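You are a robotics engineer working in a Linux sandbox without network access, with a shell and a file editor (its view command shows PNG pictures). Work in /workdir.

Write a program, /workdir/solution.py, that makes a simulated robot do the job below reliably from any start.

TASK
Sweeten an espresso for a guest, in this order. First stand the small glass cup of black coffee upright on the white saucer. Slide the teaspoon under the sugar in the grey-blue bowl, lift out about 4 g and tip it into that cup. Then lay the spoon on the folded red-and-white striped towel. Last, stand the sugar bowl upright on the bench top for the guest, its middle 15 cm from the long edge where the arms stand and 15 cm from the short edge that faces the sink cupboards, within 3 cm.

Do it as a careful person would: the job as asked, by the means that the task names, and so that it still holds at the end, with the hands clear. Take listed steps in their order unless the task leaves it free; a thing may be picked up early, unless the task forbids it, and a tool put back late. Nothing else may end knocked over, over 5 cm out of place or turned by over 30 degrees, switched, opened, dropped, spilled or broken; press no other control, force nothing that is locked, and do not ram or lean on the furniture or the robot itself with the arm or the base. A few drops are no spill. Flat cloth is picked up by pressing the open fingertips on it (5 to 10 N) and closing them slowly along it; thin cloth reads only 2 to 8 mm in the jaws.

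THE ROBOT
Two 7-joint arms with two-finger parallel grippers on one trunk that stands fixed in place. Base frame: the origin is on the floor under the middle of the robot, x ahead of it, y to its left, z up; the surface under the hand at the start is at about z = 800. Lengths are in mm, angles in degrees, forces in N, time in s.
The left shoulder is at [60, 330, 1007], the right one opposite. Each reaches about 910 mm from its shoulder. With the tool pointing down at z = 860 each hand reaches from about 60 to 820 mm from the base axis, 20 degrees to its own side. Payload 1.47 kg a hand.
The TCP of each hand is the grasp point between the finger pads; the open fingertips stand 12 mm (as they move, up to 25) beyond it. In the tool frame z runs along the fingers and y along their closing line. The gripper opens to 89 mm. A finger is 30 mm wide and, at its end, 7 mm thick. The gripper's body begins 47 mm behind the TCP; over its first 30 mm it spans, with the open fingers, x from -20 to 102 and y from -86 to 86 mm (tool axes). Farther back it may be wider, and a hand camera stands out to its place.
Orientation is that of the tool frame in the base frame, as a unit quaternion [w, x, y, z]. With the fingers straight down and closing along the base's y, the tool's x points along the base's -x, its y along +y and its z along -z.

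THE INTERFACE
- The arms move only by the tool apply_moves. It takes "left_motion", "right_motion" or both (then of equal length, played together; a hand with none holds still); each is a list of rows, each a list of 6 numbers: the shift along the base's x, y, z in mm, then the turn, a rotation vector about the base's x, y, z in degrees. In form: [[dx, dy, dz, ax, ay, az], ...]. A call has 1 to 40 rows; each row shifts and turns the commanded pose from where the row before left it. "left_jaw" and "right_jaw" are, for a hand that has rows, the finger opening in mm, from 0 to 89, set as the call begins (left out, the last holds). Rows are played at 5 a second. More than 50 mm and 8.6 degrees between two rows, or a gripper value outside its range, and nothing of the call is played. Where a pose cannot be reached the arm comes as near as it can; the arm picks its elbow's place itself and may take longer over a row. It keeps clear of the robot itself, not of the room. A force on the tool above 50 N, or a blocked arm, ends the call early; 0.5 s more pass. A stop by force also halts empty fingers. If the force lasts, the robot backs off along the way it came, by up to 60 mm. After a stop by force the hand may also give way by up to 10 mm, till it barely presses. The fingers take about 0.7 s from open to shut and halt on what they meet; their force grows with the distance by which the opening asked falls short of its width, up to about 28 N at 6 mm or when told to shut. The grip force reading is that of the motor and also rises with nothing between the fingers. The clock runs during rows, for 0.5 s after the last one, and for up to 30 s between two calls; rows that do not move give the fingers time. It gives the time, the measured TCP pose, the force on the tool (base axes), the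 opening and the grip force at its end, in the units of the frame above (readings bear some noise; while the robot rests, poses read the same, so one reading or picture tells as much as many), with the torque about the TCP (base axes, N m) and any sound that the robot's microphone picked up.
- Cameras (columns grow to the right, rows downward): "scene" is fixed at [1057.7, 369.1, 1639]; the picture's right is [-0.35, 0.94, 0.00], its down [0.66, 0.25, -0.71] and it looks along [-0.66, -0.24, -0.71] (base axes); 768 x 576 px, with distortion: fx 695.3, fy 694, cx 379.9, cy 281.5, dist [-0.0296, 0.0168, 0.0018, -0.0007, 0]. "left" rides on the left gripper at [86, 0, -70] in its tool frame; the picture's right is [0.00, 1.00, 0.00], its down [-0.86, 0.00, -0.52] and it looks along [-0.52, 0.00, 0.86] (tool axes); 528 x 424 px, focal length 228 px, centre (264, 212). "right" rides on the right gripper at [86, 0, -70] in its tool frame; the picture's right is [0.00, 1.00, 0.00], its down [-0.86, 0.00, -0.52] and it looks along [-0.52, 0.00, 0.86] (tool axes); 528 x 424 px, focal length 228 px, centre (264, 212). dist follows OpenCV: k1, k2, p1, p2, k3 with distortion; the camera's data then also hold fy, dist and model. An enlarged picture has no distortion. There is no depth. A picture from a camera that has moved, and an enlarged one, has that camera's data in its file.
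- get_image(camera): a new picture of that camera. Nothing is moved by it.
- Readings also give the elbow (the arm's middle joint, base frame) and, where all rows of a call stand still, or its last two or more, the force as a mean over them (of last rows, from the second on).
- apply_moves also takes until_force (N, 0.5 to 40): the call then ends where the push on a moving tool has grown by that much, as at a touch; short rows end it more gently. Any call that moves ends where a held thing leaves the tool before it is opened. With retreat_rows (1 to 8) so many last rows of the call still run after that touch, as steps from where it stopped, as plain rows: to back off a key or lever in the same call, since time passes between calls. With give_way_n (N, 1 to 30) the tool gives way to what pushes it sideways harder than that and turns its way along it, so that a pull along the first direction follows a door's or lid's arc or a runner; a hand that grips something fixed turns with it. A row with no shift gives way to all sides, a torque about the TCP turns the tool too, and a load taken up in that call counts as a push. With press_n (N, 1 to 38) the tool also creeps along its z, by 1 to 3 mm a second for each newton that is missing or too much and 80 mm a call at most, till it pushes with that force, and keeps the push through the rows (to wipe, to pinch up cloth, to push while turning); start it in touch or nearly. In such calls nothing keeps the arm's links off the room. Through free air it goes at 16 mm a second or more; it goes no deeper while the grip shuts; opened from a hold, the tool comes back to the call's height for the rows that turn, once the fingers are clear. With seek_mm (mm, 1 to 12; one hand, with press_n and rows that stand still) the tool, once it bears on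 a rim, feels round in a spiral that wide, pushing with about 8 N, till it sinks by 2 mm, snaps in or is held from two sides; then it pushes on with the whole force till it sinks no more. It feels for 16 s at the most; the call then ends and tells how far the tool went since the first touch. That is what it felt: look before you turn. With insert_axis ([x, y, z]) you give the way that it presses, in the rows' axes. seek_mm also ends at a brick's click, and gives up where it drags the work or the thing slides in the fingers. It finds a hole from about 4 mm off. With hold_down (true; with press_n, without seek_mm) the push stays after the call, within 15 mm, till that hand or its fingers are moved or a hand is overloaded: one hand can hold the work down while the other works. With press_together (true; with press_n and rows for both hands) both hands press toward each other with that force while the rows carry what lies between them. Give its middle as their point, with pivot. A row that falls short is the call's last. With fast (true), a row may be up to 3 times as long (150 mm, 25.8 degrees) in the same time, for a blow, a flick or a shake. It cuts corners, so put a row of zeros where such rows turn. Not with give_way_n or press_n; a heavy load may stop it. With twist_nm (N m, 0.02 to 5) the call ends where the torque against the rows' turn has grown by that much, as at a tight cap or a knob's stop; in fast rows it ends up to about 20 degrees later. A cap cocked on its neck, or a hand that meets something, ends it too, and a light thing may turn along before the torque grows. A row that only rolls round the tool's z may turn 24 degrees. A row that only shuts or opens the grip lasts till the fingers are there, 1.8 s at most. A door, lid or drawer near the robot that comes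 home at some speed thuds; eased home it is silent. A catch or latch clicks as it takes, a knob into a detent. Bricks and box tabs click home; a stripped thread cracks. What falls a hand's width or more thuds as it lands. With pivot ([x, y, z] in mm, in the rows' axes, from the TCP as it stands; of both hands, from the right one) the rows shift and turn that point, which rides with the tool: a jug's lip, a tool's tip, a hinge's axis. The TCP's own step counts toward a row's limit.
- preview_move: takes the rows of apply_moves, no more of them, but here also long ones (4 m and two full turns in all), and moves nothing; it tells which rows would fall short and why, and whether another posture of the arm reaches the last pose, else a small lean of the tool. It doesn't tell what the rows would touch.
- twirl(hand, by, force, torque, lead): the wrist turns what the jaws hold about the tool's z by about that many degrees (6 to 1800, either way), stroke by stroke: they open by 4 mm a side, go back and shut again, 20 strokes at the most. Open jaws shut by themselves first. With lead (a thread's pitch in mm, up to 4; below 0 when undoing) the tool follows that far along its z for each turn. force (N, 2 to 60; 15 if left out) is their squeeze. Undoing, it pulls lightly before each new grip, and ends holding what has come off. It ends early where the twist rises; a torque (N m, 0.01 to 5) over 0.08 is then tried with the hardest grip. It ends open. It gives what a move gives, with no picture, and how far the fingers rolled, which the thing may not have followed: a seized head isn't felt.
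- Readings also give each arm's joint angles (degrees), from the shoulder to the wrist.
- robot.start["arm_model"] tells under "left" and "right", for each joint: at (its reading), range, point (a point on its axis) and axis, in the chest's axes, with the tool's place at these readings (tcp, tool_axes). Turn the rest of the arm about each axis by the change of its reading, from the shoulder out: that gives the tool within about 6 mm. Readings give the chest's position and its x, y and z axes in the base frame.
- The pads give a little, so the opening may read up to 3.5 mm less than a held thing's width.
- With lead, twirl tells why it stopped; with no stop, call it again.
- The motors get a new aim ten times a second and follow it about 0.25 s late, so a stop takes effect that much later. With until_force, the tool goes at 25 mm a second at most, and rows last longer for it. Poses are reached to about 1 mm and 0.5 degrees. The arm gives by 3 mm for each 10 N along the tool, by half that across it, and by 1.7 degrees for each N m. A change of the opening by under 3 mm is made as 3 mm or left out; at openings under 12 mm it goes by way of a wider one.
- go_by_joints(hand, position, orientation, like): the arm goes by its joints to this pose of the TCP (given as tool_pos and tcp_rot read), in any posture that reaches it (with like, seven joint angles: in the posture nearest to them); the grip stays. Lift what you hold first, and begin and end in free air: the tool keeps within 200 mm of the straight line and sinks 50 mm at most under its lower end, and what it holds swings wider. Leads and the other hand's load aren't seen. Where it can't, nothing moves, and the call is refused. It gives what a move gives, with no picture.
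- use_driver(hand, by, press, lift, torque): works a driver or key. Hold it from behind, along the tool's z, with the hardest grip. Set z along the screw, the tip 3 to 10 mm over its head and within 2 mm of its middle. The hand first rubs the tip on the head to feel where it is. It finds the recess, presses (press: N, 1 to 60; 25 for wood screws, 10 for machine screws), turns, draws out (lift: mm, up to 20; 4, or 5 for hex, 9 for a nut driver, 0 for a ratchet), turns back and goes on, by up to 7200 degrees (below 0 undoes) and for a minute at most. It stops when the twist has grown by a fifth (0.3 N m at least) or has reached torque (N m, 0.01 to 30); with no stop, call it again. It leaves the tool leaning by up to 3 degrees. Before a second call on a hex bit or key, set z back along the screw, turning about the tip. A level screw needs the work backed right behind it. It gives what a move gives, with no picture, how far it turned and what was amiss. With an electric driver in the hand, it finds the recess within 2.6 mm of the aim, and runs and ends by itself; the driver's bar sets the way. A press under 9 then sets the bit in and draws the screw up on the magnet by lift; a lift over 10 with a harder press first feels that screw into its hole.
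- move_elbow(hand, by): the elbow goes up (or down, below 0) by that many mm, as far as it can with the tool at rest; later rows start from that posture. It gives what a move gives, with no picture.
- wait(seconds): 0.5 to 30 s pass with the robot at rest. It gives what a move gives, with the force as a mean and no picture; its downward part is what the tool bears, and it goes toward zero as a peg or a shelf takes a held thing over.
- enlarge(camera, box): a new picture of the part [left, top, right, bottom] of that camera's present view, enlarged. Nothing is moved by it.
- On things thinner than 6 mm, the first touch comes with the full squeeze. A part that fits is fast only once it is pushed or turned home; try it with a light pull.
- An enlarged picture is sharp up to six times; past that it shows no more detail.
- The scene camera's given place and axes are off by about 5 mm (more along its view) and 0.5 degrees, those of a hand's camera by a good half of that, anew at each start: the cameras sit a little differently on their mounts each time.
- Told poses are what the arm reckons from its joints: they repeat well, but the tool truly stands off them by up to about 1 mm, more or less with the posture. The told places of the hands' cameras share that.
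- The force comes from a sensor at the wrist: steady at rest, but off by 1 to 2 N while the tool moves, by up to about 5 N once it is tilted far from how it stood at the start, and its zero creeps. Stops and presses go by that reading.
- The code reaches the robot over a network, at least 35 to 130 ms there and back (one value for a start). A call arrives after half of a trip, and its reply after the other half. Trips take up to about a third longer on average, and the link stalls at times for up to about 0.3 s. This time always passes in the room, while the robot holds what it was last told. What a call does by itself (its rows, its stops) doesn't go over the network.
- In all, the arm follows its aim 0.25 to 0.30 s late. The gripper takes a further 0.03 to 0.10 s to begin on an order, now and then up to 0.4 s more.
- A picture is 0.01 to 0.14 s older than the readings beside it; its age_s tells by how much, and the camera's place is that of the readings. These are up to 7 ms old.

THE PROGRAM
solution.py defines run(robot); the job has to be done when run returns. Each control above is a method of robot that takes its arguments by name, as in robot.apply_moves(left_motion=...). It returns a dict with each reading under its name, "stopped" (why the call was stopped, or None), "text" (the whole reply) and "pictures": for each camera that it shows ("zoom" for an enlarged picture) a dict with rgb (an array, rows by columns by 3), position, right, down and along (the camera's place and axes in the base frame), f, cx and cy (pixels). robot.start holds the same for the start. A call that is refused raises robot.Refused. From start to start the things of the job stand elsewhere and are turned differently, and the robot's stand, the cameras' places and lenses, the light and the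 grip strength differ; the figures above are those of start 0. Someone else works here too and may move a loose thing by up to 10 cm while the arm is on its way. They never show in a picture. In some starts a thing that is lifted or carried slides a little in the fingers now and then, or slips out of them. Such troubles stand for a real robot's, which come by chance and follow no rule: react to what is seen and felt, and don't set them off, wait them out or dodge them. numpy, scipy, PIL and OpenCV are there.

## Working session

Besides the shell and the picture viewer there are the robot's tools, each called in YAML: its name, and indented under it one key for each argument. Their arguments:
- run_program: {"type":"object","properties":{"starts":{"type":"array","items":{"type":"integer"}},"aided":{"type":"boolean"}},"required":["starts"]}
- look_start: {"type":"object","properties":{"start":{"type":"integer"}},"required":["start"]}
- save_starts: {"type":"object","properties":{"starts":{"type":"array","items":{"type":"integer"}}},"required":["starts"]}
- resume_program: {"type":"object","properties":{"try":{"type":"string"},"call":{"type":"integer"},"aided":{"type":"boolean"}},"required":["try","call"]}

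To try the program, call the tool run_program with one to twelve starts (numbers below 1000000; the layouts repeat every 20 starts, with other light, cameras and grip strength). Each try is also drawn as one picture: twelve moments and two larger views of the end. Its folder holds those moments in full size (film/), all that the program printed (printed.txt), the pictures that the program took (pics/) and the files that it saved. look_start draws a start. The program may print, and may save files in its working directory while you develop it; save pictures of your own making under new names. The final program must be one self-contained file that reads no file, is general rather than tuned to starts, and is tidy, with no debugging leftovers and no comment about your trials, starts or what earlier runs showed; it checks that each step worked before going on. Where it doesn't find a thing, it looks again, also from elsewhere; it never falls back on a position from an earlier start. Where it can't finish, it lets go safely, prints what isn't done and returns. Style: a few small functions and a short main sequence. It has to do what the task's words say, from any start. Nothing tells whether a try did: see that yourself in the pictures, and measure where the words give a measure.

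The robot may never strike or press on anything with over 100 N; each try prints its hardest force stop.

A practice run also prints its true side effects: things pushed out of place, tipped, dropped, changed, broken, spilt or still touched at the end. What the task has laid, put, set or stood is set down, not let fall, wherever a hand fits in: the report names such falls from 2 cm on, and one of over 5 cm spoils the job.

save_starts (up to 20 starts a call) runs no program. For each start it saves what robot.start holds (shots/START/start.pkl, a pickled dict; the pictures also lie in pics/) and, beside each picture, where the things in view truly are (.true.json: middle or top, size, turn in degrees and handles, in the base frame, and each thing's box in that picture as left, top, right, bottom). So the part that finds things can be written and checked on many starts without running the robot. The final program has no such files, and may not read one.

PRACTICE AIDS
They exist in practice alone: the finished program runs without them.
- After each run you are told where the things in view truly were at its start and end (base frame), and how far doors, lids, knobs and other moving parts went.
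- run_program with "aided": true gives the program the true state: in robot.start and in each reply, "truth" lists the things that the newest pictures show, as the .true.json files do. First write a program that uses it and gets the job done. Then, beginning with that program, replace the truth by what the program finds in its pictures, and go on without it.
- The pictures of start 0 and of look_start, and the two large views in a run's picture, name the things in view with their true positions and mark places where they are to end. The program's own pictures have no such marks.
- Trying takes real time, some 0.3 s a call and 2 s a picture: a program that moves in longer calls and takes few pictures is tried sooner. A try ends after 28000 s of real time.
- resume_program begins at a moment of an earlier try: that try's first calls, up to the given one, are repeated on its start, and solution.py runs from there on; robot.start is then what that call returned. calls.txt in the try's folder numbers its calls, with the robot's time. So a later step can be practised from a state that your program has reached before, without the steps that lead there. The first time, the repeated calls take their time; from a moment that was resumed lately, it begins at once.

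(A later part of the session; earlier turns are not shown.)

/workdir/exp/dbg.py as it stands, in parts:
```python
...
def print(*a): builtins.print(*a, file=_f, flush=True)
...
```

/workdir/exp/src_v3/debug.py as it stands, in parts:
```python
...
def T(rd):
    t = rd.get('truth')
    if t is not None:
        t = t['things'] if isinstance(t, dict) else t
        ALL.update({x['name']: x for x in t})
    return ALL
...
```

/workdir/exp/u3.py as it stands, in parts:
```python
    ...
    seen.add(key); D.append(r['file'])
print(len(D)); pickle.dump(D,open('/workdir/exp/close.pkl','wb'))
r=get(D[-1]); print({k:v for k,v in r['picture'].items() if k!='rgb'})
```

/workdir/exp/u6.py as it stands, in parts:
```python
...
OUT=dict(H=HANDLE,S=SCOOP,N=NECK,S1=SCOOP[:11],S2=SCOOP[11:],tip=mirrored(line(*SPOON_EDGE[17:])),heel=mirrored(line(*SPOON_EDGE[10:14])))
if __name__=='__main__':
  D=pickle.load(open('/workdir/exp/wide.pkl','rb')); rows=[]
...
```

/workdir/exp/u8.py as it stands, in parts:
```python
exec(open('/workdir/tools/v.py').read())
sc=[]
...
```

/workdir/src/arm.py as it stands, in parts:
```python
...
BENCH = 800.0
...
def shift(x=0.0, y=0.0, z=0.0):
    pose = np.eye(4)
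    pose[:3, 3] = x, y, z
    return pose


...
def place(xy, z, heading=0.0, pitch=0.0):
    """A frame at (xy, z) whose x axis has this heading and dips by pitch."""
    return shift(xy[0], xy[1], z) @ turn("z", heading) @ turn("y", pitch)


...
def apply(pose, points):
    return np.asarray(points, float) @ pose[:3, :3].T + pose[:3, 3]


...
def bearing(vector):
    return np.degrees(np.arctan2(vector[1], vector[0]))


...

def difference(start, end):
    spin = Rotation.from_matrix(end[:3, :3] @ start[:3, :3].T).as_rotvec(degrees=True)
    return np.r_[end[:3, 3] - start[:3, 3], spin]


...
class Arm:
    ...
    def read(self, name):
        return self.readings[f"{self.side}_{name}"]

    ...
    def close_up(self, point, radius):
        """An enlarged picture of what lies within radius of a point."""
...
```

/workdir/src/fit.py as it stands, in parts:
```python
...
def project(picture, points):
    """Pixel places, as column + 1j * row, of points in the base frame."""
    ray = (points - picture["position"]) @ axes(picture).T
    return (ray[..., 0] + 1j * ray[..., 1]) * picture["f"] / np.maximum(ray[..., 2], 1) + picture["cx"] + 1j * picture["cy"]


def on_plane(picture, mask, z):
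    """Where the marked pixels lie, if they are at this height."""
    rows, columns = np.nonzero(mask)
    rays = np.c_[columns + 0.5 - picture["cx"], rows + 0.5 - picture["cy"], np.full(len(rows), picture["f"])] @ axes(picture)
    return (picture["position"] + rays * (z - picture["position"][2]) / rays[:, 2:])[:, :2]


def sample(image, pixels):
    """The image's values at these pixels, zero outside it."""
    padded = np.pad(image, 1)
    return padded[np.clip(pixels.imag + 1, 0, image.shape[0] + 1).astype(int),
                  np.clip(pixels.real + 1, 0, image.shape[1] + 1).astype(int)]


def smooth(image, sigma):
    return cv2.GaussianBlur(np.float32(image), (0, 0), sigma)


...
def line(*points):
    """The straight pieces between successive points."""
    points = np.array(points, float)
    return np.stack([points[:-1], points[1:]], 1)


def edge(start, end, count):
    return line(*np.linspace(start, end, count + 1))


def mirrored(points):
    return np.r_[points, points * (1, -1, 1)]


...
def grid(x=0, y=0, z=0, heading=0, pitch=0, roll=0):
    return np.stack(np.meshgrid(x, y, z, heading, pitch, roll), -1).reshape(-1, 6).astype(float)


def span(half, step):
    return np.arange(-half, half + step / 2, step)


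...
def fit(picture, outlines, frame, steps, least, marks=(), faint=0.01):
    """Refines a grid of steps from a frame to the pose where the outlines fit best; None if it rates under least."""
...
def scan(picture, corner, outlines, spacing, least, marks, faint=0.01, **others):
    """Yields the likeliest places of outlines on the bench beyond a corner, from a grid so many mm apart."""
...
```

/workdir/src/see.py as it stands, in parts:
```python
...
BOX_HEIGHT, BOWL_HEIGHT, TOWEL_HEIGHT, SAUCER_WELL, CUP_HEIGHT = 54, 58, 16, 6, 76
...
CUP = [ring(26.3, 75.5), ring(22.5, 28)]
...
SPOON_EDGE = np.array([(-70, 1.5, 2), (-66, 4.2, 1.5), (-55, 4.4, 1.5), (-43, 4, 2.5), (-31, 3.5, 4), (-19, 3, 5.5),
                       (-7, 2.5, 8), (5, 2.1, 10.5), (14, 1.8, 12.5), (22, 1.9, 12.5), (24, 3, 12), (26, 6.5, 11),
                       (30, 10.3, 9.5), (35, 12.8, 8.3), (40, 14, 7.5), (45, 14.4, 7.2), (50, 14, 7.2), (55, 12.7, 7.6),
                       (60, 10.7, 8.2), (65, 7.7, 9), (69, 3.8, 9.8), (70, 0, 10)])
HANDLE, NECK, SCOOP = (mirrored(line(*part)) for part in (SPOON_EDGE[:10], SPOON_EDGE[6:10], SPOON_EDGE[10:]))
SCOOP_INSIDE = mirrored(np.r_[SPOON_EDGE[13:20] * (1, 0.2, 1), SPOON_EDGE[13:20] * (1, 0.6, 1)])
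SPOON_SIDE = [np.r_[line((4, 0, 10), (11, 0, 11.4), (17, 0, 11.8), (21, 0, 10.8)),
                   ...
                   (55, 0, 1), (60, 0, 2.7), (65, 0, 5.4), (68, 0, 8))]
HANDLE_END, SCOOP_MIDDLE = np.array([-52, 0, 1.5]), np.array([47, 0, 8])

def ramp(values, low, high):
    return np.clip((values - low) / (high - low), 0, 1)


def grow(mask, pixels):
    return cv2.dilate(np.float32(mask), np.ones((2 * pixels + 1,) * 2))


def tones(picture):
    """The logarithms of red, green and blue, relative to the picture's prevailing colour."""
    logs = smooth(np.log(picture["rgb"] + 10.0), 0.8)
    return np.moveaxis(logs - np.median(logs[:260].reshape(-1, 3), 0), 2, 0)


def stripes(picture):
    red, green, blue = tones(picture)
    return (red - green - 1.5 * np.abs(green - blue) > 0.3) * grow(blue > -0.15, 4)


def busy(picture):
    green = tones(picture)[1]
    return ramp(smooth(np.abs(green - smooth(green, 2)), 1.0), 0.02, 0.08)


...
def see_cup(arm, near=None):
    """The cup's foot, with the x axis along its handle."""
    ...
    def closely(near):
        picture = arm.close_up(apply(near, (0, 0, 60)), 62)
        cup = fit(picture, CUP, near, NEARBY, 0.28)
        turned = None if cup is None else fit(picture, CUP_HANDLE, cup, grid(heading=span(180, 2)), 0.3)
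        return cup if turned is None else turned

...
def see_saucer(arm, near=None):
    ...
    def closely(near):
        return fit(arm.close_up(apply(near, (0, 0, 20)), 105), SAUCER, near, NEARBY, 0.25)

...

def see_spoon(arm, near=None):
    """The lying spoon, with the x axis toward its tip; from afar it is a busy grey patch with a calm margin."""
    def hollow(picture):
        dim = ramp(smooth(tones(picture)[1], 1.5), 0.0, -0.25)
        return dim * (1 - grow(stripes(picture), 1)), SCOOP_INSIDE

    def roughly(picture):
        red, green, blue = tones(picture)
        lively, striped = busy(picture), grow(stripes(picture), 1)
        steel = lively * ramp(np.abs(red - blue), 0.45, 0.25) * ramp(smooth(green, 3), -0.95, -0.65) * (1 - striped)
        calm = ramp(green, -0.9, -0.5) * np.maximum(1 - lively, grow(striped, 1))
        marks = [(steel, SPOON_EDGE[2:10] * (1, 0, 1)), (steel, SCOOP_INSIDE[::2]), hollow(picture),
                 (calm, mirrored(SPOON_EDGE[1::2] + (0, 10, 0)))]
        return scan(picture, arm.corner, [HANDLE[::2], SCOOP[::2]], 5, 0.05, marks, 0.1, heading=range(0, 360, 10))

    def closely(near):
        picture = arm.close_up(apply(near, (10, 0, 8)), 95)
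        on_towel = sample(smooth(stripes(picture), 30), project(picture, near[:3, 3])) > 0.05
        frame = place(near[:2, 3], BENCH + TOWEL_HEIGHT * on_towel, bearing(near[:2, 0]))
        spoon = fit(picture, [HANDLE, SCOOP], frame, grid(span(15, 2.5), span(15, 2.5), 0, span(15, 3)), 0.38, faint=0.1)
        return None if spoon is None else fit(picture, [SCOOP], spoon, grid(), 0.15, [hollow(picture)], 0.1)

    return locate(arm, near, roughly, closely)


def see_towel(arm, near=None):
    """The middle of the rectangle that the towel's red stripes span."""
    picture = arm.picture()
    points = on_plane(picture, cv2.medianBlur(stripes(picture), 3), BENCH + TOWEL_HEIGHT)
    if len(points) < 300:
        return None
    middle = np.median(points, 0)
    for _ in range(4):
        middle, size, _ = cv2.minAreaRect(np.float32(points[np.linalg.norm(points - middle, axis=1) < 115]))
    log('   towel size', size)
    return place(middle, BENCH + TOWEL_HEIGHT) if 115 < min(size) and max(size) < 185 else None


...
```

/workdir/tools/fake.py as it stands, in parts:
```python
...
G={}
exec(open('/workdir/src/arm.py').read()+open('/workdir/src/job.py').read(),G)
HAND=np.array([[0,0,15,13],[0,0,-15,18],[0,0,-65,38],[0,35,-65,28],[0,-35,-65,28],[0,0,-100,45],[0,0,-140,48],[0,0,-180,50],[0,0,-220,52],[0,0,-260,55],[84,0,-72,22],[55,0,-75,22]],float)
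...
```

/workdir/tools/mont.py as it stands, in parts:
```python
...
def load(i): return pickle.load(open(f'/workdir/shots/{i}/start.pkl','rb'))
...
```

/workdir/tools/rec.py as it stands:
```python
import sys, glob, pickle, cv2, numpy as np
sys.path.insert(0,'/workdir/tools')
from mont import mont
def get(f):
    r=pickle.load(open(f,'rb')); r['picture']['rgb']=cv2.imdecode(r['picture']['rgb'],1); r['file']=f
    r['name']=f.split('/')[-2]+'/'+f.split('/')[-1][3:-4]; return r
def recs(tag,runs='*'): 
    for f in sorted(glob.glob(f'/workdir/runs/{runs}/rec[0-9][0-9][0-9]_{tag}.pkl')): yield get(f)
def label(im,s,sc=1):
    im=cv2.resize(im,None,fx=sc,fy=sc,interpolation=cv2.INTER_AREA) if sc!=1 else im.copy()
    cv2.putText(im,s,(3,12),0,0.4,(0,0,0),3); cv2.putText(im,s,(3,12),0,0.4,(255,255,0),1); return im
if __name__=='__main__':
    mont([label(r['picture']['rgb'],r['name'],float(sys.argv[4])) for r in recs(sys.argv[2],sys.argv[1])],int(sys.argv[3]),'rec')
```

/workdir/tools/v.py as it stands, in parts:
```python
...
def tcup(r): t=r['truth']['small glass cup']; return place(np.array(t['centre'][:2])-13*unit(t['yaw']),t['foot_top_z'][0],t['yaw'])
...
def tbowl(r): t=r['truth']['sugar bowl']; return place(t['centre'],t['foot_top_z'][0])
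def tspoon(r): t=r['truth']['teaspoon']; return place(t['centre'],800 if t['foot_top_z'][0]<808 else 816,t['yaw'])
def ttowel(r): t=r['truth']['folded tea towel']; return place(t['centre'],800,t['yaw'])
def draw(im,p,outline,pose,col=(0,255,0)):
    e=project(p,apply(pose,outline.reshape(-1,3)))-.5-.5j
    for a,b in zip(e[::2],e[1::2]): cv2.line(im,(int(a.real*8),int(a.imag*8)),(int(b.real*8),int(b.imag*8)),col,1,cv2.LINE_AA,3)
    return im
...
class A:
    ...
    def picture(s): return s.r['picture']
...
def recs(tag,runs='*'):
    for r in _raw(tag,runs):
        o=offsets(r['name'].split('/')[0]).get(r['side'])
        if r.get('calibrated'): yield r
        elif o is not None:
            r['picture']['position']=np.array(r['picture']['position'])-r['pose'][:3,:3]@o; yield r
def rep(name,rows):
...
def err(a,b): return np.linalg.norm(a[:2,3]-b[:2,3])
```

```bash
cd /workdir && cat > exp/u9.py <<'E'
exec(open('/workdir/tools/v.py').read())
sc=[]
def log(*a):
    if a[0]=='   fit': sc.append(round(float(a[1]),2))
FOOT=np.array([47,0,0])
TAIL=mirrored(np.r_[line((-70,0,2),*SPOON_EDGE[:2]),edge(SPOON_EDGE[1],SPOON_EDGE[2],2)])
PARTS=[TAIL,mirrored(line(*SPOON_EDGE[2:10])),mirrored(line(*SPOON_EDGE[10:16])),mirrored(line(*SPOON_EDGE[15:]))]
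def closely(picture,near):
    on_towel = sample(smooth(stripes(picture), 30), project(picture, apply(near,FOOT))) > 0.05
    frame = place(apply(near,FOOT), BENCH + TOWEL_HEIGHT * on_towel, bearing(near[:2, 0]))
    steps=grid(span(15, 2.5), span(15, 2.5), 0, span(15, 3), np.arange(-8,50,4))
    pose = fit(picture, [p-FOOT for p in PARTS], frame, steps, -1, faint=0.1)
    return pose@shift(*-FOOT)
def cue(picture,S):
    red, green, blue = tones(picture); s=picture['f']/np.linalg.norm(S[:3,3]-picture['position'])/0.65
    contrast = np.sqrt(smooth((green - smooth(green, 4*s)) ** 2, 2*s))
    grey = ramp(np.abs(smooth(red - blue, 1.5)), 0.5, 0.3) * (1 - grow(stripes(picture), 1))
    dim = ramp(smooth(green, 1.5), 0.0, -0.25)* (1 - grow(stripes(picture), 1))
    px=project(picture,apply(S,SCOOP_INSIDE))
    return sample(ramp(contrast,0.05,0.25)*grey,px).mean(), sample(dim,px).mean()
if __name__=='__main__':
  D=pickle.load(open('/workdir/exp/close.pkl','rb')); rows=[]
  for f in D[int(sys.argv[1])::2]:
    r=get(f); p=r['picture']; T=tspoon(r); t=r['truth']['teaspoon']; px=project(p,apply(T,[(70,0,10),(-70,0,2)]))
    inside=(px.real>0).all() and (px.real<528).all() and (px.imag>0).all() and (px.imag<424).all()
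    if inside: N=T@place((5,-4),0,6)
    else:
        m=np.zeros((424,528),bool); m[212,264]=1; xy=on_plane(p,m,808)[0]
        if np.linalg.norm(xy-T[:2,3])<90: continue
        best=fit(p,[HANDLE,SCOOP],place(xy,800),grid(span(20,4),span(20,4),0,range(0,360,6)),-1,faint=0.1); N=best
    sc.clear(); S=closely(p,N)
    rows.append((r['name'],inside,t['tilt'],p['position'][2]-800,sc[0],*cue(p,S),err(S,T),np.degrees(-np.arcsin(S[2,0])),S[2,3]))
  pickle.dump(rows,open(f'/workdir/exp/cl{sys.argv[1]}.pkl','wb'))
E
cat > exp/u10.py <<'E'
import pickle,numpy as np
np.set_printoptions(precision=2,suppress=True,linewidth=200)
R=sorted(pickle.load(open('/workdir/exp/cl0.pkl','rb'))+pickle.load(open('/workdir/exp/cl1.pkl','rb')))
def pc(n,rs):
    A=np.array([r[4:9] for r in rs]); print(n,len(rs)); 
    for k,v in zip(('score','shiny','dim','err','pitch'),np.percentile(A,[0,3,10,50,90,97,100],axis=0).T): print('   ',k,v)
flat=[r for r in R if r[1] and r[2]<25]
for lo,hi in((0,130),(130,180),(180,280),(280,500)): pc(f'flat {lo}-{hi}',[r for r in flat if lo<=r[3]<hi])
pc('false',[r for r in R if not r[1]])
for r in R:
    if r[1] and (r[2]>25 or abs(r[8])>3.5 or r[4]<0.4): print(r[0],r[2],np.array(r[3:]))
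E
time (python exp/u9.py 0 & python exp/u9.py 1; wait); python exp/u10.py
```

```text
flat 0-130 52
    score [0.4  0.46 0.52 0.57 0.67 0.69 0.73]
    shiny [0.54 0.81 0.92 0.97 0.99 1.   1.  ]
    dim [0.37 0.7  0.78 0.85 0.89 0.9  0.92]
    err [0.16 0.25 0.45 1.22 2.36 2.8  5.57]
    pitch [-6.18 -2.84  0.16  0.77  1.23  1.52  2.26]
flat 130-180 61
    score [0.17 0.38 0.52 0.58 0.67 0.68 0.71]
    shiny [0.   0.81 0.89 0.97 0.99 1.   1.  ]
    dim [0.54 0.57 0.68 0.83 0.89 0.9  1.  ]
    err [ 0.33  0.42  0.61  1.4   2.5  10.8  18.18]
    pitch [-9.55 -4.23 -0.43  0.72  1.39  1.96  3.98]
flat 180-280 83
    score [0.4  0.46 0.49 0.58 0.63 0.65 0.68]
    shiny [0.68 0.8  0.87 0.95 0.99 1.   1.  ]
    dim [0.42 0.5  0.61 0.75 0.82 0.83 0.85]
    err [0.04 0.44 0.76 1.6  2.99 3.59 5.72]
    pitch [-13.58  -9.67  -3.87   0.83   7.49  10.76  11.38]
flat 280-500 51
    score [0.5  0.51 0.53 0.59 0.66 0.71 0.75]
    shiny [0.84 0.86 0.88 0.96 1.   1.   1.  ]
    dim [0.57 0.59 0.63 0.69 0.77 0.81 0.88]
    err [0.61 0.65 1.05 2.14 3.49 4.56 4.8 ]
    pitch [-5.09 -3.55 -2.63  0.66  3.93  5.98 10.19]
false 70
    score [0.13 0.19 0.22 0.33 0.43 0.45 0.54]
    shiny [0.   0.01 0.06 0.48 0.75 0.95 0.98]
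    dim [0.   0.   0.   0.21 0.97 1.   1.  ]
    err [  86.08  128.84  180.62  293.42  887.    927.88 1033.87]
    pitch [-15.48 -11.99  -9.63   7.25  40.12  47.36  48.14]
021_start131/059_spoonZ 0 [156.02   0.17   0.     1.    16.86   3.98 803.26]
024_start122/019_spoonZ 18 [139.67   0.38   1.     0.57   9.29   3.22 802.64]
024_start122/021_spoonZ 5 [139.97   0.36   0.67   0.86  18.18  -9.55 792.2 ]
024_start122/024_spoonZ 5 [224.17   0.47   1.     0.54   2.79 -13.58 788.96]
024_start122/038_spoonZ 0 [210.26   0.56   0.88   0.66   2.65   7.28 805.96]
024_start131/018_spoonZ 0 [248.37   0.48   0.96   0.53   1.65   6.74 805.51]
024_start131/021_spoonZ 0 [224.58   0.62   0.97   0.76   1.24  -4.45 796.35]
024_start131/034_spoonZ 0 [210.94   0.5    0.86   0.67   0.88  -9.18 792.5 ]
024_start147/031_spoonZ 5 [218.87   0.51   0.9    0.63   1.49  11.38 809.27]
028_start27/007_spoonZ 0 [347.74   0.57   0.88   0.69   2.14   4.02 803.3 ]
029_start27/015_spoonZ 36 [346.94   0.67   0.92   0.77   2.31  36.2  827.76]
029_start27/016_spoonZ 36 [223.97   0.56   0.88   0.84   4.47  36.77 828.13]
029_start27/018_spoonZ 36 [ 91.23   0.56   0.94   0.74   4.53  39.   829.58]
029_start27/044_spoonZ 36 [347.43   0.65   0.94   0.77   2.66  35.8  827.49]
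029_start27/051_spoonZ 36 [ 90.05   0.54   0.96   0.69   4.57  39.04 829.6 ]
029_start7/011_spoonZ 0 [147.85   0.46   0.88   0.83   1.65  -4.22 796.54]
029_start7/029_spoonZ 13 [125.26   0.58   0.98   0.85   1.62  -6.18 794.94]
030_start200/017_spoonZ 0 [351.9    0.62   0.95   0.61   1.79  -3.6  797.05]
030_start200/031_spoonZ 0 [215.03   0.63   0.92   0.6    1.84  11.09 809.04]
030_start201/032_spoonZ 5 [217.13   0.51   0.88   0.76   2.96  -9.83 791.98]
030_start203/019_spoonZ 0 [228.84   0.51   0.99   0.72   3.83 -10.31 791.59]
030_start203/040_spoonZ 5 [216.65   0.5    0.91   0.65   2.28  10.9  808.89]
030_start204/031_spoonZ 1 [210.51   0.49   0.94   0.76   3.3    8.86 807.24]
030_start205/037_spoonZ 0 [214.75   0.56   0.87   0.63   2.36  -7.22 794.09]
030_start206/017_spoonZ 0 [352.77   0.52   0.94   0.63   0.67   7.19 805.88]
030_start206/039_spoonZ 13 [352.47   0.59   0.98   0.76   1.6    4.77 803.91]
030_start206/044_spoonZ 13 [214.59   0.47   0.9    0.79   0.47   6.65 805.44]
030_start208/024_spoonZ 0 [345.65   0.53   0.95   0.69   4.8   -5.09 795.83]
030_start208/041_spoonZ 0 [208.68   0.53   0.9    0.77   2.4    7.43 806.08]
030_start209/025_spoonZ 0 [356.49   0.53   0.98   0.77   0.62   3.89 803.19]
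030_start209/053_spoonZ 13 [220.29   0.59   0.95   0.52   5.72   5.56 804.56]
031_start212/017_spoonZ 0 [348.25   0.56   0.99   0.63   3.41   3.93 803.22]
031_start212/031_spoonZ 0 [211.35   0.56   0.92   0.65   2.51   9.28 807.58]
031_start213/029_spoonZ 13 [347.34   0.52   1.     0.73   3.23  10.19 808.31]
031_start213/054_spoonZ 5 [211.58   0.52   0.95   0.74   1.9    9.68 807.9 ]
031_start214/017_spoonZ 0 [347.99   0.61   1.     0.59   1.7    4.   803.28]
031_start214/045_spoonZ 0 [210.52   0.54   0.89   0.69   2.04   7.51 806.14]
031_start215/026_spoonZ 0 [239.83   0.4    0.97   0.61   1.82  -8.8  792.81]
031_start215/042_spoonZ 176 [345.76   0.67   0.94   0.74   2.9    8.53 806.97]
031_start215/043_spoonZ 176 [222.65   0.54   0.98   0.85   0.13   6.15 805.04]
031_start215/044_spoonZ 176 [137.55   0.53   0.91   0.87   1.7    8.04 806.57]
031_start215/045_spoonZ 176 [115.25   0.53   0.98   0.82   1.33   7.79 806.37]
031_start215/047_spoonZ 176 [209.21   0.64   0.91   0.8    2.75   8.15 822.67]
031_start216/031_spoonZ 5 [217.8    0.56   0.93   0.7    0.89  10.59 808.64]
031_start217/037_spoonZ 0 [209.9    0.52   0.87   0.71   5.1   -8.1  793.38]
031_start218/059_spoonZ 0 [140.76   0.61   0.97   0.84   0.61  -4.28 796.5 ]
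031_start218/071_spoonZ 5 [213.22   0.52   0.83   0.61   2.31  -9.48 792.26]
031_start219/032_spoonZ 0 [218.71   0.55   0.94   0.64   1.15   7.98 806.53]
real	1m22.857s
user	2m31.699s
sys	0m10.640s
```

```bash
cd /workdir && python - <<'E'
import pickle,numpy as np
np.set_printoptions(precision=2,suppress=True,linewidth=200)
R=sorted(pickle.load(open('/workdir/exp/cl0.pkl','rb'))+pickle.load(open('/workdir/exp/cl1.pkl','rb')))
for r in R:
    if not r[1] and r[4]>0.36 and r[5]*r[6]>0.15: print('false',r[0],np.array(r[3:]))
for r in R:
    if r[1] and r[5]*r[6]<0.48: print('true',r[0],np.array(r[3:]))
E
```

```text
false 021_start147/028_spoonZ [237.11   0.42   0.51   0.56 181.74  10.88 824.87]
false 021_start147/031_spoonZ [162.22   0.42   0.95   0.39 194.4    1.95 801.6 ]
false 021_start147/040_spoonZ [162.81   0.43   0.7    0.26 180.63 -15.48 803.45]
false 021_start147/053_spoonZ [237.01   0.42   0.62   0.46 182.86  14.66 811.9 ]
false 021_start147/054_spoonZ [162.92   0.41   0.72   0.21 179.98 -11.03 807.01]
false 021_start147/068_spoonZ [161.82   0.41   0.82   0.21 191.85  -2.51 813.94]
false 021_start147/093_spoonZ [137.32   0.38   0.59   0.56 180.76  -1.9  798.44]
false 027_start187/036_spoonZ [356.03   0.39   0.17   0.98 378.61  -5.16 795.77]
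false 028_start7/028_spoonZ [359.23   0.37   0.74   1.   776.77  19.46 815.66]
false 031_start213/022_spoonZ [118.78   0.49   0.44   0.61 249.64   9.16 807.48]
false 031_start213/025_spoonZ [226.28   0.39   0.69   0.25 242.47   8.18 822.69]
true 021_start131/059_spoonZ [156.02   0.17   0.     1.    16.86   3.98 803.26]
true 021_start147/047_spoonZ [236.91   0.48   0.97   0.47   2.54  -1.57 798.71]
true 021_start147/096_spoonZ [237.11   0.49   0.96   0.42   1.51   0.68 800.56]
true 021_start147/116_spoonZ [236.2    0.49   0.95   0.44   2.57  -1.47 798.79]
true 031_start213/020_spoonZ [118.58   0.4    0.54   0.37   0.73   1.11 800.91]
```

```bash
cd /workdir && python - <<'E'
s=open('src/see.py').read()
a=s.index('def see_spoon'); b=s.index('def see_towel')
s=s[:a]+'''def spoon_shades(picture):
    """Where the picture is grey, where it glints like steel, and where it shows bare bench or towel."""
    red, green, blue = tones(picture)
    striped, pixels = stripes(picture), picture["f"] / (picture["position"][2] - BENCH)
    contrast = np.sqrt(smooth((green - smooth(green, 6 * pixels)) ** 2, 3 * pixels))
    grey = ramp(np.abs(smooth(red - blue, 1.5)), 0.5, 0.3) * (1 - grow(striped, 2))
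    bare = ramp(green, -0.6, -0.3) * ramp(contrast, 0.15, 0.05) * ramp(np.abs(red - blue), 0.3, 0.15)
    return grey, grey * ramp(contrast, 0.05, 0.25), np.maximum(bare, 0.5 * grow(striped, 6))


def see_spoon(arm, near=None):
    """The spoon with its scoop on the bench or the towel; the x axis points to its tip and dips if the handle is up."""
    def roughly(picture):
        grey, glint, bare = spoon_shades(picture)
        lit = ramp(smooth(tones(picture)[1], 3), -1.0, -0.7)
        marks = [(lit * glint, half) for half in np.split(SCOOP_INSIDE, 2)]
        marks += [(busy(picture) * glint, SCOOP_INSIDE), (busy(picture) * lit * grey, SPOON_EDGE[2:10] * (1, 0, 1)),
                  (bare, mirrored(SPOON_EDGE[1::2] + (0, 16, 0)))]
        return scan(picture, arm.corner, [HANDLE[::2], SCOOP[::2]], 5, 0.01, marks, 0.1, heading=range(0, 360, 10))

    def closely(near):
        picture, foot = arm.close_up(apply(near, (0, 0, 8)), 100), apply(near, SCOOP_FOOT)
        on_towel = sample(smooth(stripes(picture), 30), project(picture, foot)) > 0.05
        frame = place(foot, BENCH + TOWEL_HEIGHT * on_towel, bearing(near[:2, 0]))
        steps = grid(span(15, 2.5), span(15, 2.5), 0, span(15, 3), range(-8, 50, 4))
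        pose = fit(picture, [part - SCOOP_FOOT for part in SPOON], frame, steps, 0.4, faint=0.1)
        if pose is None:
            return None
        hollow = project(picture, apply(pose, SCOOP_INSIDE - SCOOP_FOOT))
        shades = spoon_shades(picture)[1], ramp(smooth(tones(picture)[1], 1.5), 0.0, -0.25)
        log('   shades', [sample(shade, hollow).mean().round(2) for shade in shades], 'pitch', round(pitch_of(pose), 1))
        return pose @ shift(*-SCOOP_FOOT) if np.prod([sample(shade, hollow).mean() for shade in shades]) > 0.36 else None

    return locate(arm, near, roughly, closely)


'''+s[b:]
s=s.replace('''SCOOP_INSIDE =''','''SPOON = [mirrored(np.r_[line((-70, 0, 2), *SPOON_EDGE[:2]), edge(*SPOON_EDGE[1:3], 2)]),
         *(mirrored(line(*part)) for part in (SPOON_EDGE[2:10], SPOON_EDGE[10:16], SPOON_EDGE[15:]))]
SCOOP_INSIDE =''',1)
s=s.replace("HANDLE_END, SCOOP_MIDDLE = np.array([-52, 0, 1.5]), np.array([47, 0, 8])","HANDLE_END, SCOOP_MIDDLE, SCOOP_FOOT = np.array([(-52, 0, 1.5), (47, 0, 8), (47, 0, 0)])")
open('src/see.py','w').write(s)
s=open('src/arm.py').read()
s=s.replace('''def difference(''','''def pitch_of(pose):
    return -np.degrees(np.arcsin(pose[2, 0]))


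def difference(''')
open('src/arm.py','w').write(s)
E
cat > exp/u11.py <<'E'
exec(open('/workdir/tools/v.py').read())
sc=[]
def log(*a):
    if a[0]=='   fit': sc.append(round(float(a[1]),2))
    if a[0]=='   shades': sc.append(round(float(np.prod(a[1])),2))
locate=lambda a,n,r,c:list(r(a.picture()))
for f in pickle.load(open('/workdir/exp/wide.pkl','rb'))[int(sys.argv[1])::2]:
    r=get(f); T=tspoon(r); px=project(r['picture'],T[:3,3]); sc.clear()
    if not r.get('calibrated') or not(0<px.real<528 and 0<px.imag<350): continue
    e=[int(err(c,T)) for c in see_spoon(A(r))]
    if not e or e[0]>15: print(r['name'],int(px.real),int(px.imag),int(r['picture']['position'][2]),sc,e)
locate=lambda a,n,r,c:c(n)
R={r[0]:r for k in (0,1) for r in pickle.load(open(f'/workdir/exp/cl{k}.pkl','rb'))}; lo=[]
for f in pickle.load(open('/workdir/exp/close.pkl','rb'))[int(sys.argv[1])::2]:
    r=get(f); T=tspoon(r); sc.clear()
    if r['name'] not in R or not R[r['name']][1]: continue
    S=see_spoon(A(r),T@place((5,-4),0,6))
    if S is None or err(S,T)>6: print(r['name'],sc,S is not None and err(S,T))
    else: lo.append(sc[:])
print(np.percentile(lo,[0,3,10,50],axis=0).T)
E
python exp/u11.py 0 > /tmp/a & python exp/u11.py 1 > /tmp/b; wait; cat /tmp/a /tmp/b
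```

```text
021_start147/033_spoon 471 89 1020 [0.06, 0.06, 0.03] [320, 306, 301]
028_start27/019_spoon 23 133 1147 [0.03, 0.02, 0.02] [607, 331, 0]
029_start27/019_spoon 273 179 891 [0.05, 0.06, 0.01] [132, 16, 101]
031_start213/021_spoon 86 263 918 [0.04, 0.08, 0.02] [164, 1, 187]
031_start214/023_spoon 300 294 1024 [0.04, 0.05, 0.04] [261, 83, 46]
021_start131/059_spoonZ [0.17] False
024_start122/019_spoonZ [0.38] False
[[0.4  0.48 0.51 0.58]
 [0.41 0.52 0.59 0.74]]
021_start147/030_spoon 503 193 962 [0.04, 0.04, 0.04] [192, 191, 192]
031_start213/024_spoon 113 201 1026 [0.12, 0.18, 0.06] [272, 8, 238]
031_start214/020_spoon 277 299 939 [0.01, 0.02, 0.02] [68, 8, 8]
024_start122/021_spoonZ [0.36] False
031_start213/020_spoonZ [0.4, 0.21] False
[[0.42 0.47 0.51 0.58]
 [0.42 0.51 0.61 0.74]]
```

```bash
cd /workdir && cat > exp/u12.py <<'E'
exec(open('/workdir/tools/v.py').read())
sc=[]
def log(*a):
    if a[0]=='   fit': sc.append(round(float(a[1]),2))
k=sys.argv[1]; see=globals()['see_'+k]; tr=globals()['t'+k]
locate=lambda a,n,r,c:c(n); rows=[]
for r in recs(k+'Z','03*'):
    T=tr(r); px=project(r['picture'],T[:3,3])
    if not(0<px.real<528 and 0<px.imag<500) or r['name'].startswith('031_start210'): continue
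    if k=='cup': T[2,3]=800 if T[2,3]<803 else 806
    sc.clear(); S=see(A(r),T@shift(4,-3,0)); rows.append((sc[0],r['name'],-1 if S is None else round(err(S,T),1)))
print(k,len(rows),sorted(rows)[:7],np.median([r[0] for r in rows]))
rows=[]; rng=np.random.default_rng(0)
for r in list(recs('spoonZ','031*'))[::3]+list(recs('saucerZ','031_start210'))[::2]+list(recs('towel','03*'))[::4]+list(recs('corner','03*'))[::2]+list(recs('cup','03*'))[::3]*2:
    m=np.zeros((424,528),bool); m[rng.integers(100,300),rng.integers(130,400)]=1; xy=on_plane(r['picture'],m,820)[0]
    try: T=tr(r)
    except KeyError: continue
    if np.linalg.norm(xy-T[:2,3])<70: continue
    sc.clear(); see(A(r),place(xy,800+54*(k=='bowl'))); rows.append((sc[0],r['name']))
print('  false',len(rows),sorted(rows)[-5:])
locate=lambda a,n,r,c:list(r(a.picture())); rows=[]
if k!='saucer':
  for r in recs(k,'03*'):
    T=tr(r); sc.clear(); C=see(A(r)); rows.append((sc[:],[int(err(c,T)) for c in C]))
  print('  wide',sorted(rows)[:6], max(s for sc,e in rows for s,d in zip(sc,e) if d>40))
E
python exp/u12.py cup > /tmp/a & (python exp/u12.py bowl; python exp/u12.py saucer) > /tmp/b; wait; cat /tmp/a /tmp/b | sed 's/np.float64//g'
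```

```text
cup 107 [(0.34, '031_start218/065_cupZ', (2.0)), (0.35, '030_start205/031_cupZ', (2.7)), (0.37, '031_start214/039_cupZ', (2.2)), (0.38, '030_start200/025_cupZ', (2.7)), (0.38, '031_start213/048_cupZ', (0.7)), (0.39, '031_start215/036_cupZ', (2.5)), (0.4, '031_start219/026_cupZ', (1.2))] 0.78
  false 68 [(0.23, '031_start214/017_spoonZ'), (0.23, '031_start218/057_spoonZ'), (0.23, '031_start219/003_corner'), (0.27, '030_start208/003_corner'), (0.29, '031_start213/003_corner')]
  wide [([0.09, 0.06, 0.05], []), ([0.19, 0.13, 0.14], [2, 376, 302]), ([0.21, 0.22, 0.15], [300, 2, 529]), ([0.35, 0.18, 0.17], [1, 301, 204]), ([0.39, 0.16, 0.11], [3, 196, 268]), ([0.41, 0.06, 0.06], [3])] 0.21
bowl 129 [(0.39, '031_start212/037_bowlZ', (2.0)), (0.39, '031_start215/053_bowlZ', (5.1)), (0.4, '030_start201/038_bowlZ', (2.1)), (0.4, '030_start209/059_bowlZ', (1.0)), (0.41, '030_start208/047_bowlZ', (1.7)), (0.41, '031_start213/060_bowlZ', (2.9)), (0.42, '030_start206/050_bowlZ', (0.9))] 0.61
  false 72 [(0.22, '031_start219/006_cup'), (0.23, '031_start210/021_saucerZ'), (0.24, '030_start204/006_cup'), (0.25, '030_start200/006_cup'), (0.4, '030_start200/028_towel')]
  wide [([0.57, 0.57, 0.35], [1, 1, 23]), ([0.59, 0.6, 0.49], [1, 1, 4]), ([0.6, 0.6, 0.33], [1, 0, 7]), ([0.6, 0.6, 0.6], [1, 1, 1]), ([0.61, 0.61, 0.14], [0, 0]), ([0.61, 0.61, 0.61], [1, 1, 1])] 0.21
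saucer 51 [(0.53, '031_start216/011_saucerZ', (1.2)), (0.54, '031_start214/011_saucerZ', (0.4)), (0.56, '031_start219/012_saucerZ', (0.6)), (0.58, '031_start212/011_saucerZ', (0.9)), (0.61, '030_start201/012_saucerZ', (1.8)), (0.61, '030_start206/011_saucerZ', (1.1)), (0.63, '030_start200/011_saucerZ', (0.9))] 0.78
  false 72 [(0.23, '031_start212/030_towel'), (0.23, '031_start218/072_towel'), (0.23, '031_start219/032_spoonZ'), (0.24, '031_start210/041_saucerZ'), (0.24, '031_start217/003_corner')]
```

```bash
cd /workdir && sed -i 's/SAUCER, near, NEARBY, 0.25/SAUCER, near, NEARBY, 0.38/; s/CUP, near, NEARBY, 0.28/CUP, near, NEARBY, 0.3/' src/see.py && cat > exp/u13.py <<'E'
exec(open('/workdir/tools/v.py').read())
sc=[]
def log(*a):
    if a[0]=='   fit': sc.append(round(float(a[1]),2))
locate=lambda a,n,r,c:list(r(a.picture())); rows=[]
for r in recs('cup','0[23]*'):
    T=tcup(r); sc.clear(); C=see_cup(A(r)); p=r['picture']; im=p['rgb'].copy()
    for c in C[:1]: draw(im,p,np.concatenate(CUP),c)
    px=project(p,T[:3,3]); cv2.circle(im,(int(px.real),int(px.imag)),45,(255,0,0),1)
    e=[int(err(c,T)) for c in C]; good=max([s for s,d in zip(sc,e) if d<10],default=0)
    rows.append((good,r['name'],label(im,r['name']+str(sc),480/528)))
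rows.sort(key=lambda x:x[0]); print([x[0] for x in rows]); ims=[x[2] for x in rows[:6]]
cv2.imwrite('/workdir/view/a.png',np.vstack([np.hstack(ims[k:k+3]) for k in range(0,len(ims),3)])[...,::-1])
E
python exp/u13.py
```

```text
[0, 0.19, 0.22, 0.3, 0.31, 0.31, 0.32, 0.32, 0.35, 0.36, 0.39, 0.4, 0.41, 0.41, 0.41, 0.43, 0.44, 0.44, 0.45, 0.45, 0.47, 0.48, 0.49, 0.49, 0.49, 0.54, 0.54, 0.58, 0.59, 0.71, 0.71, 0.73, 0.74]
```

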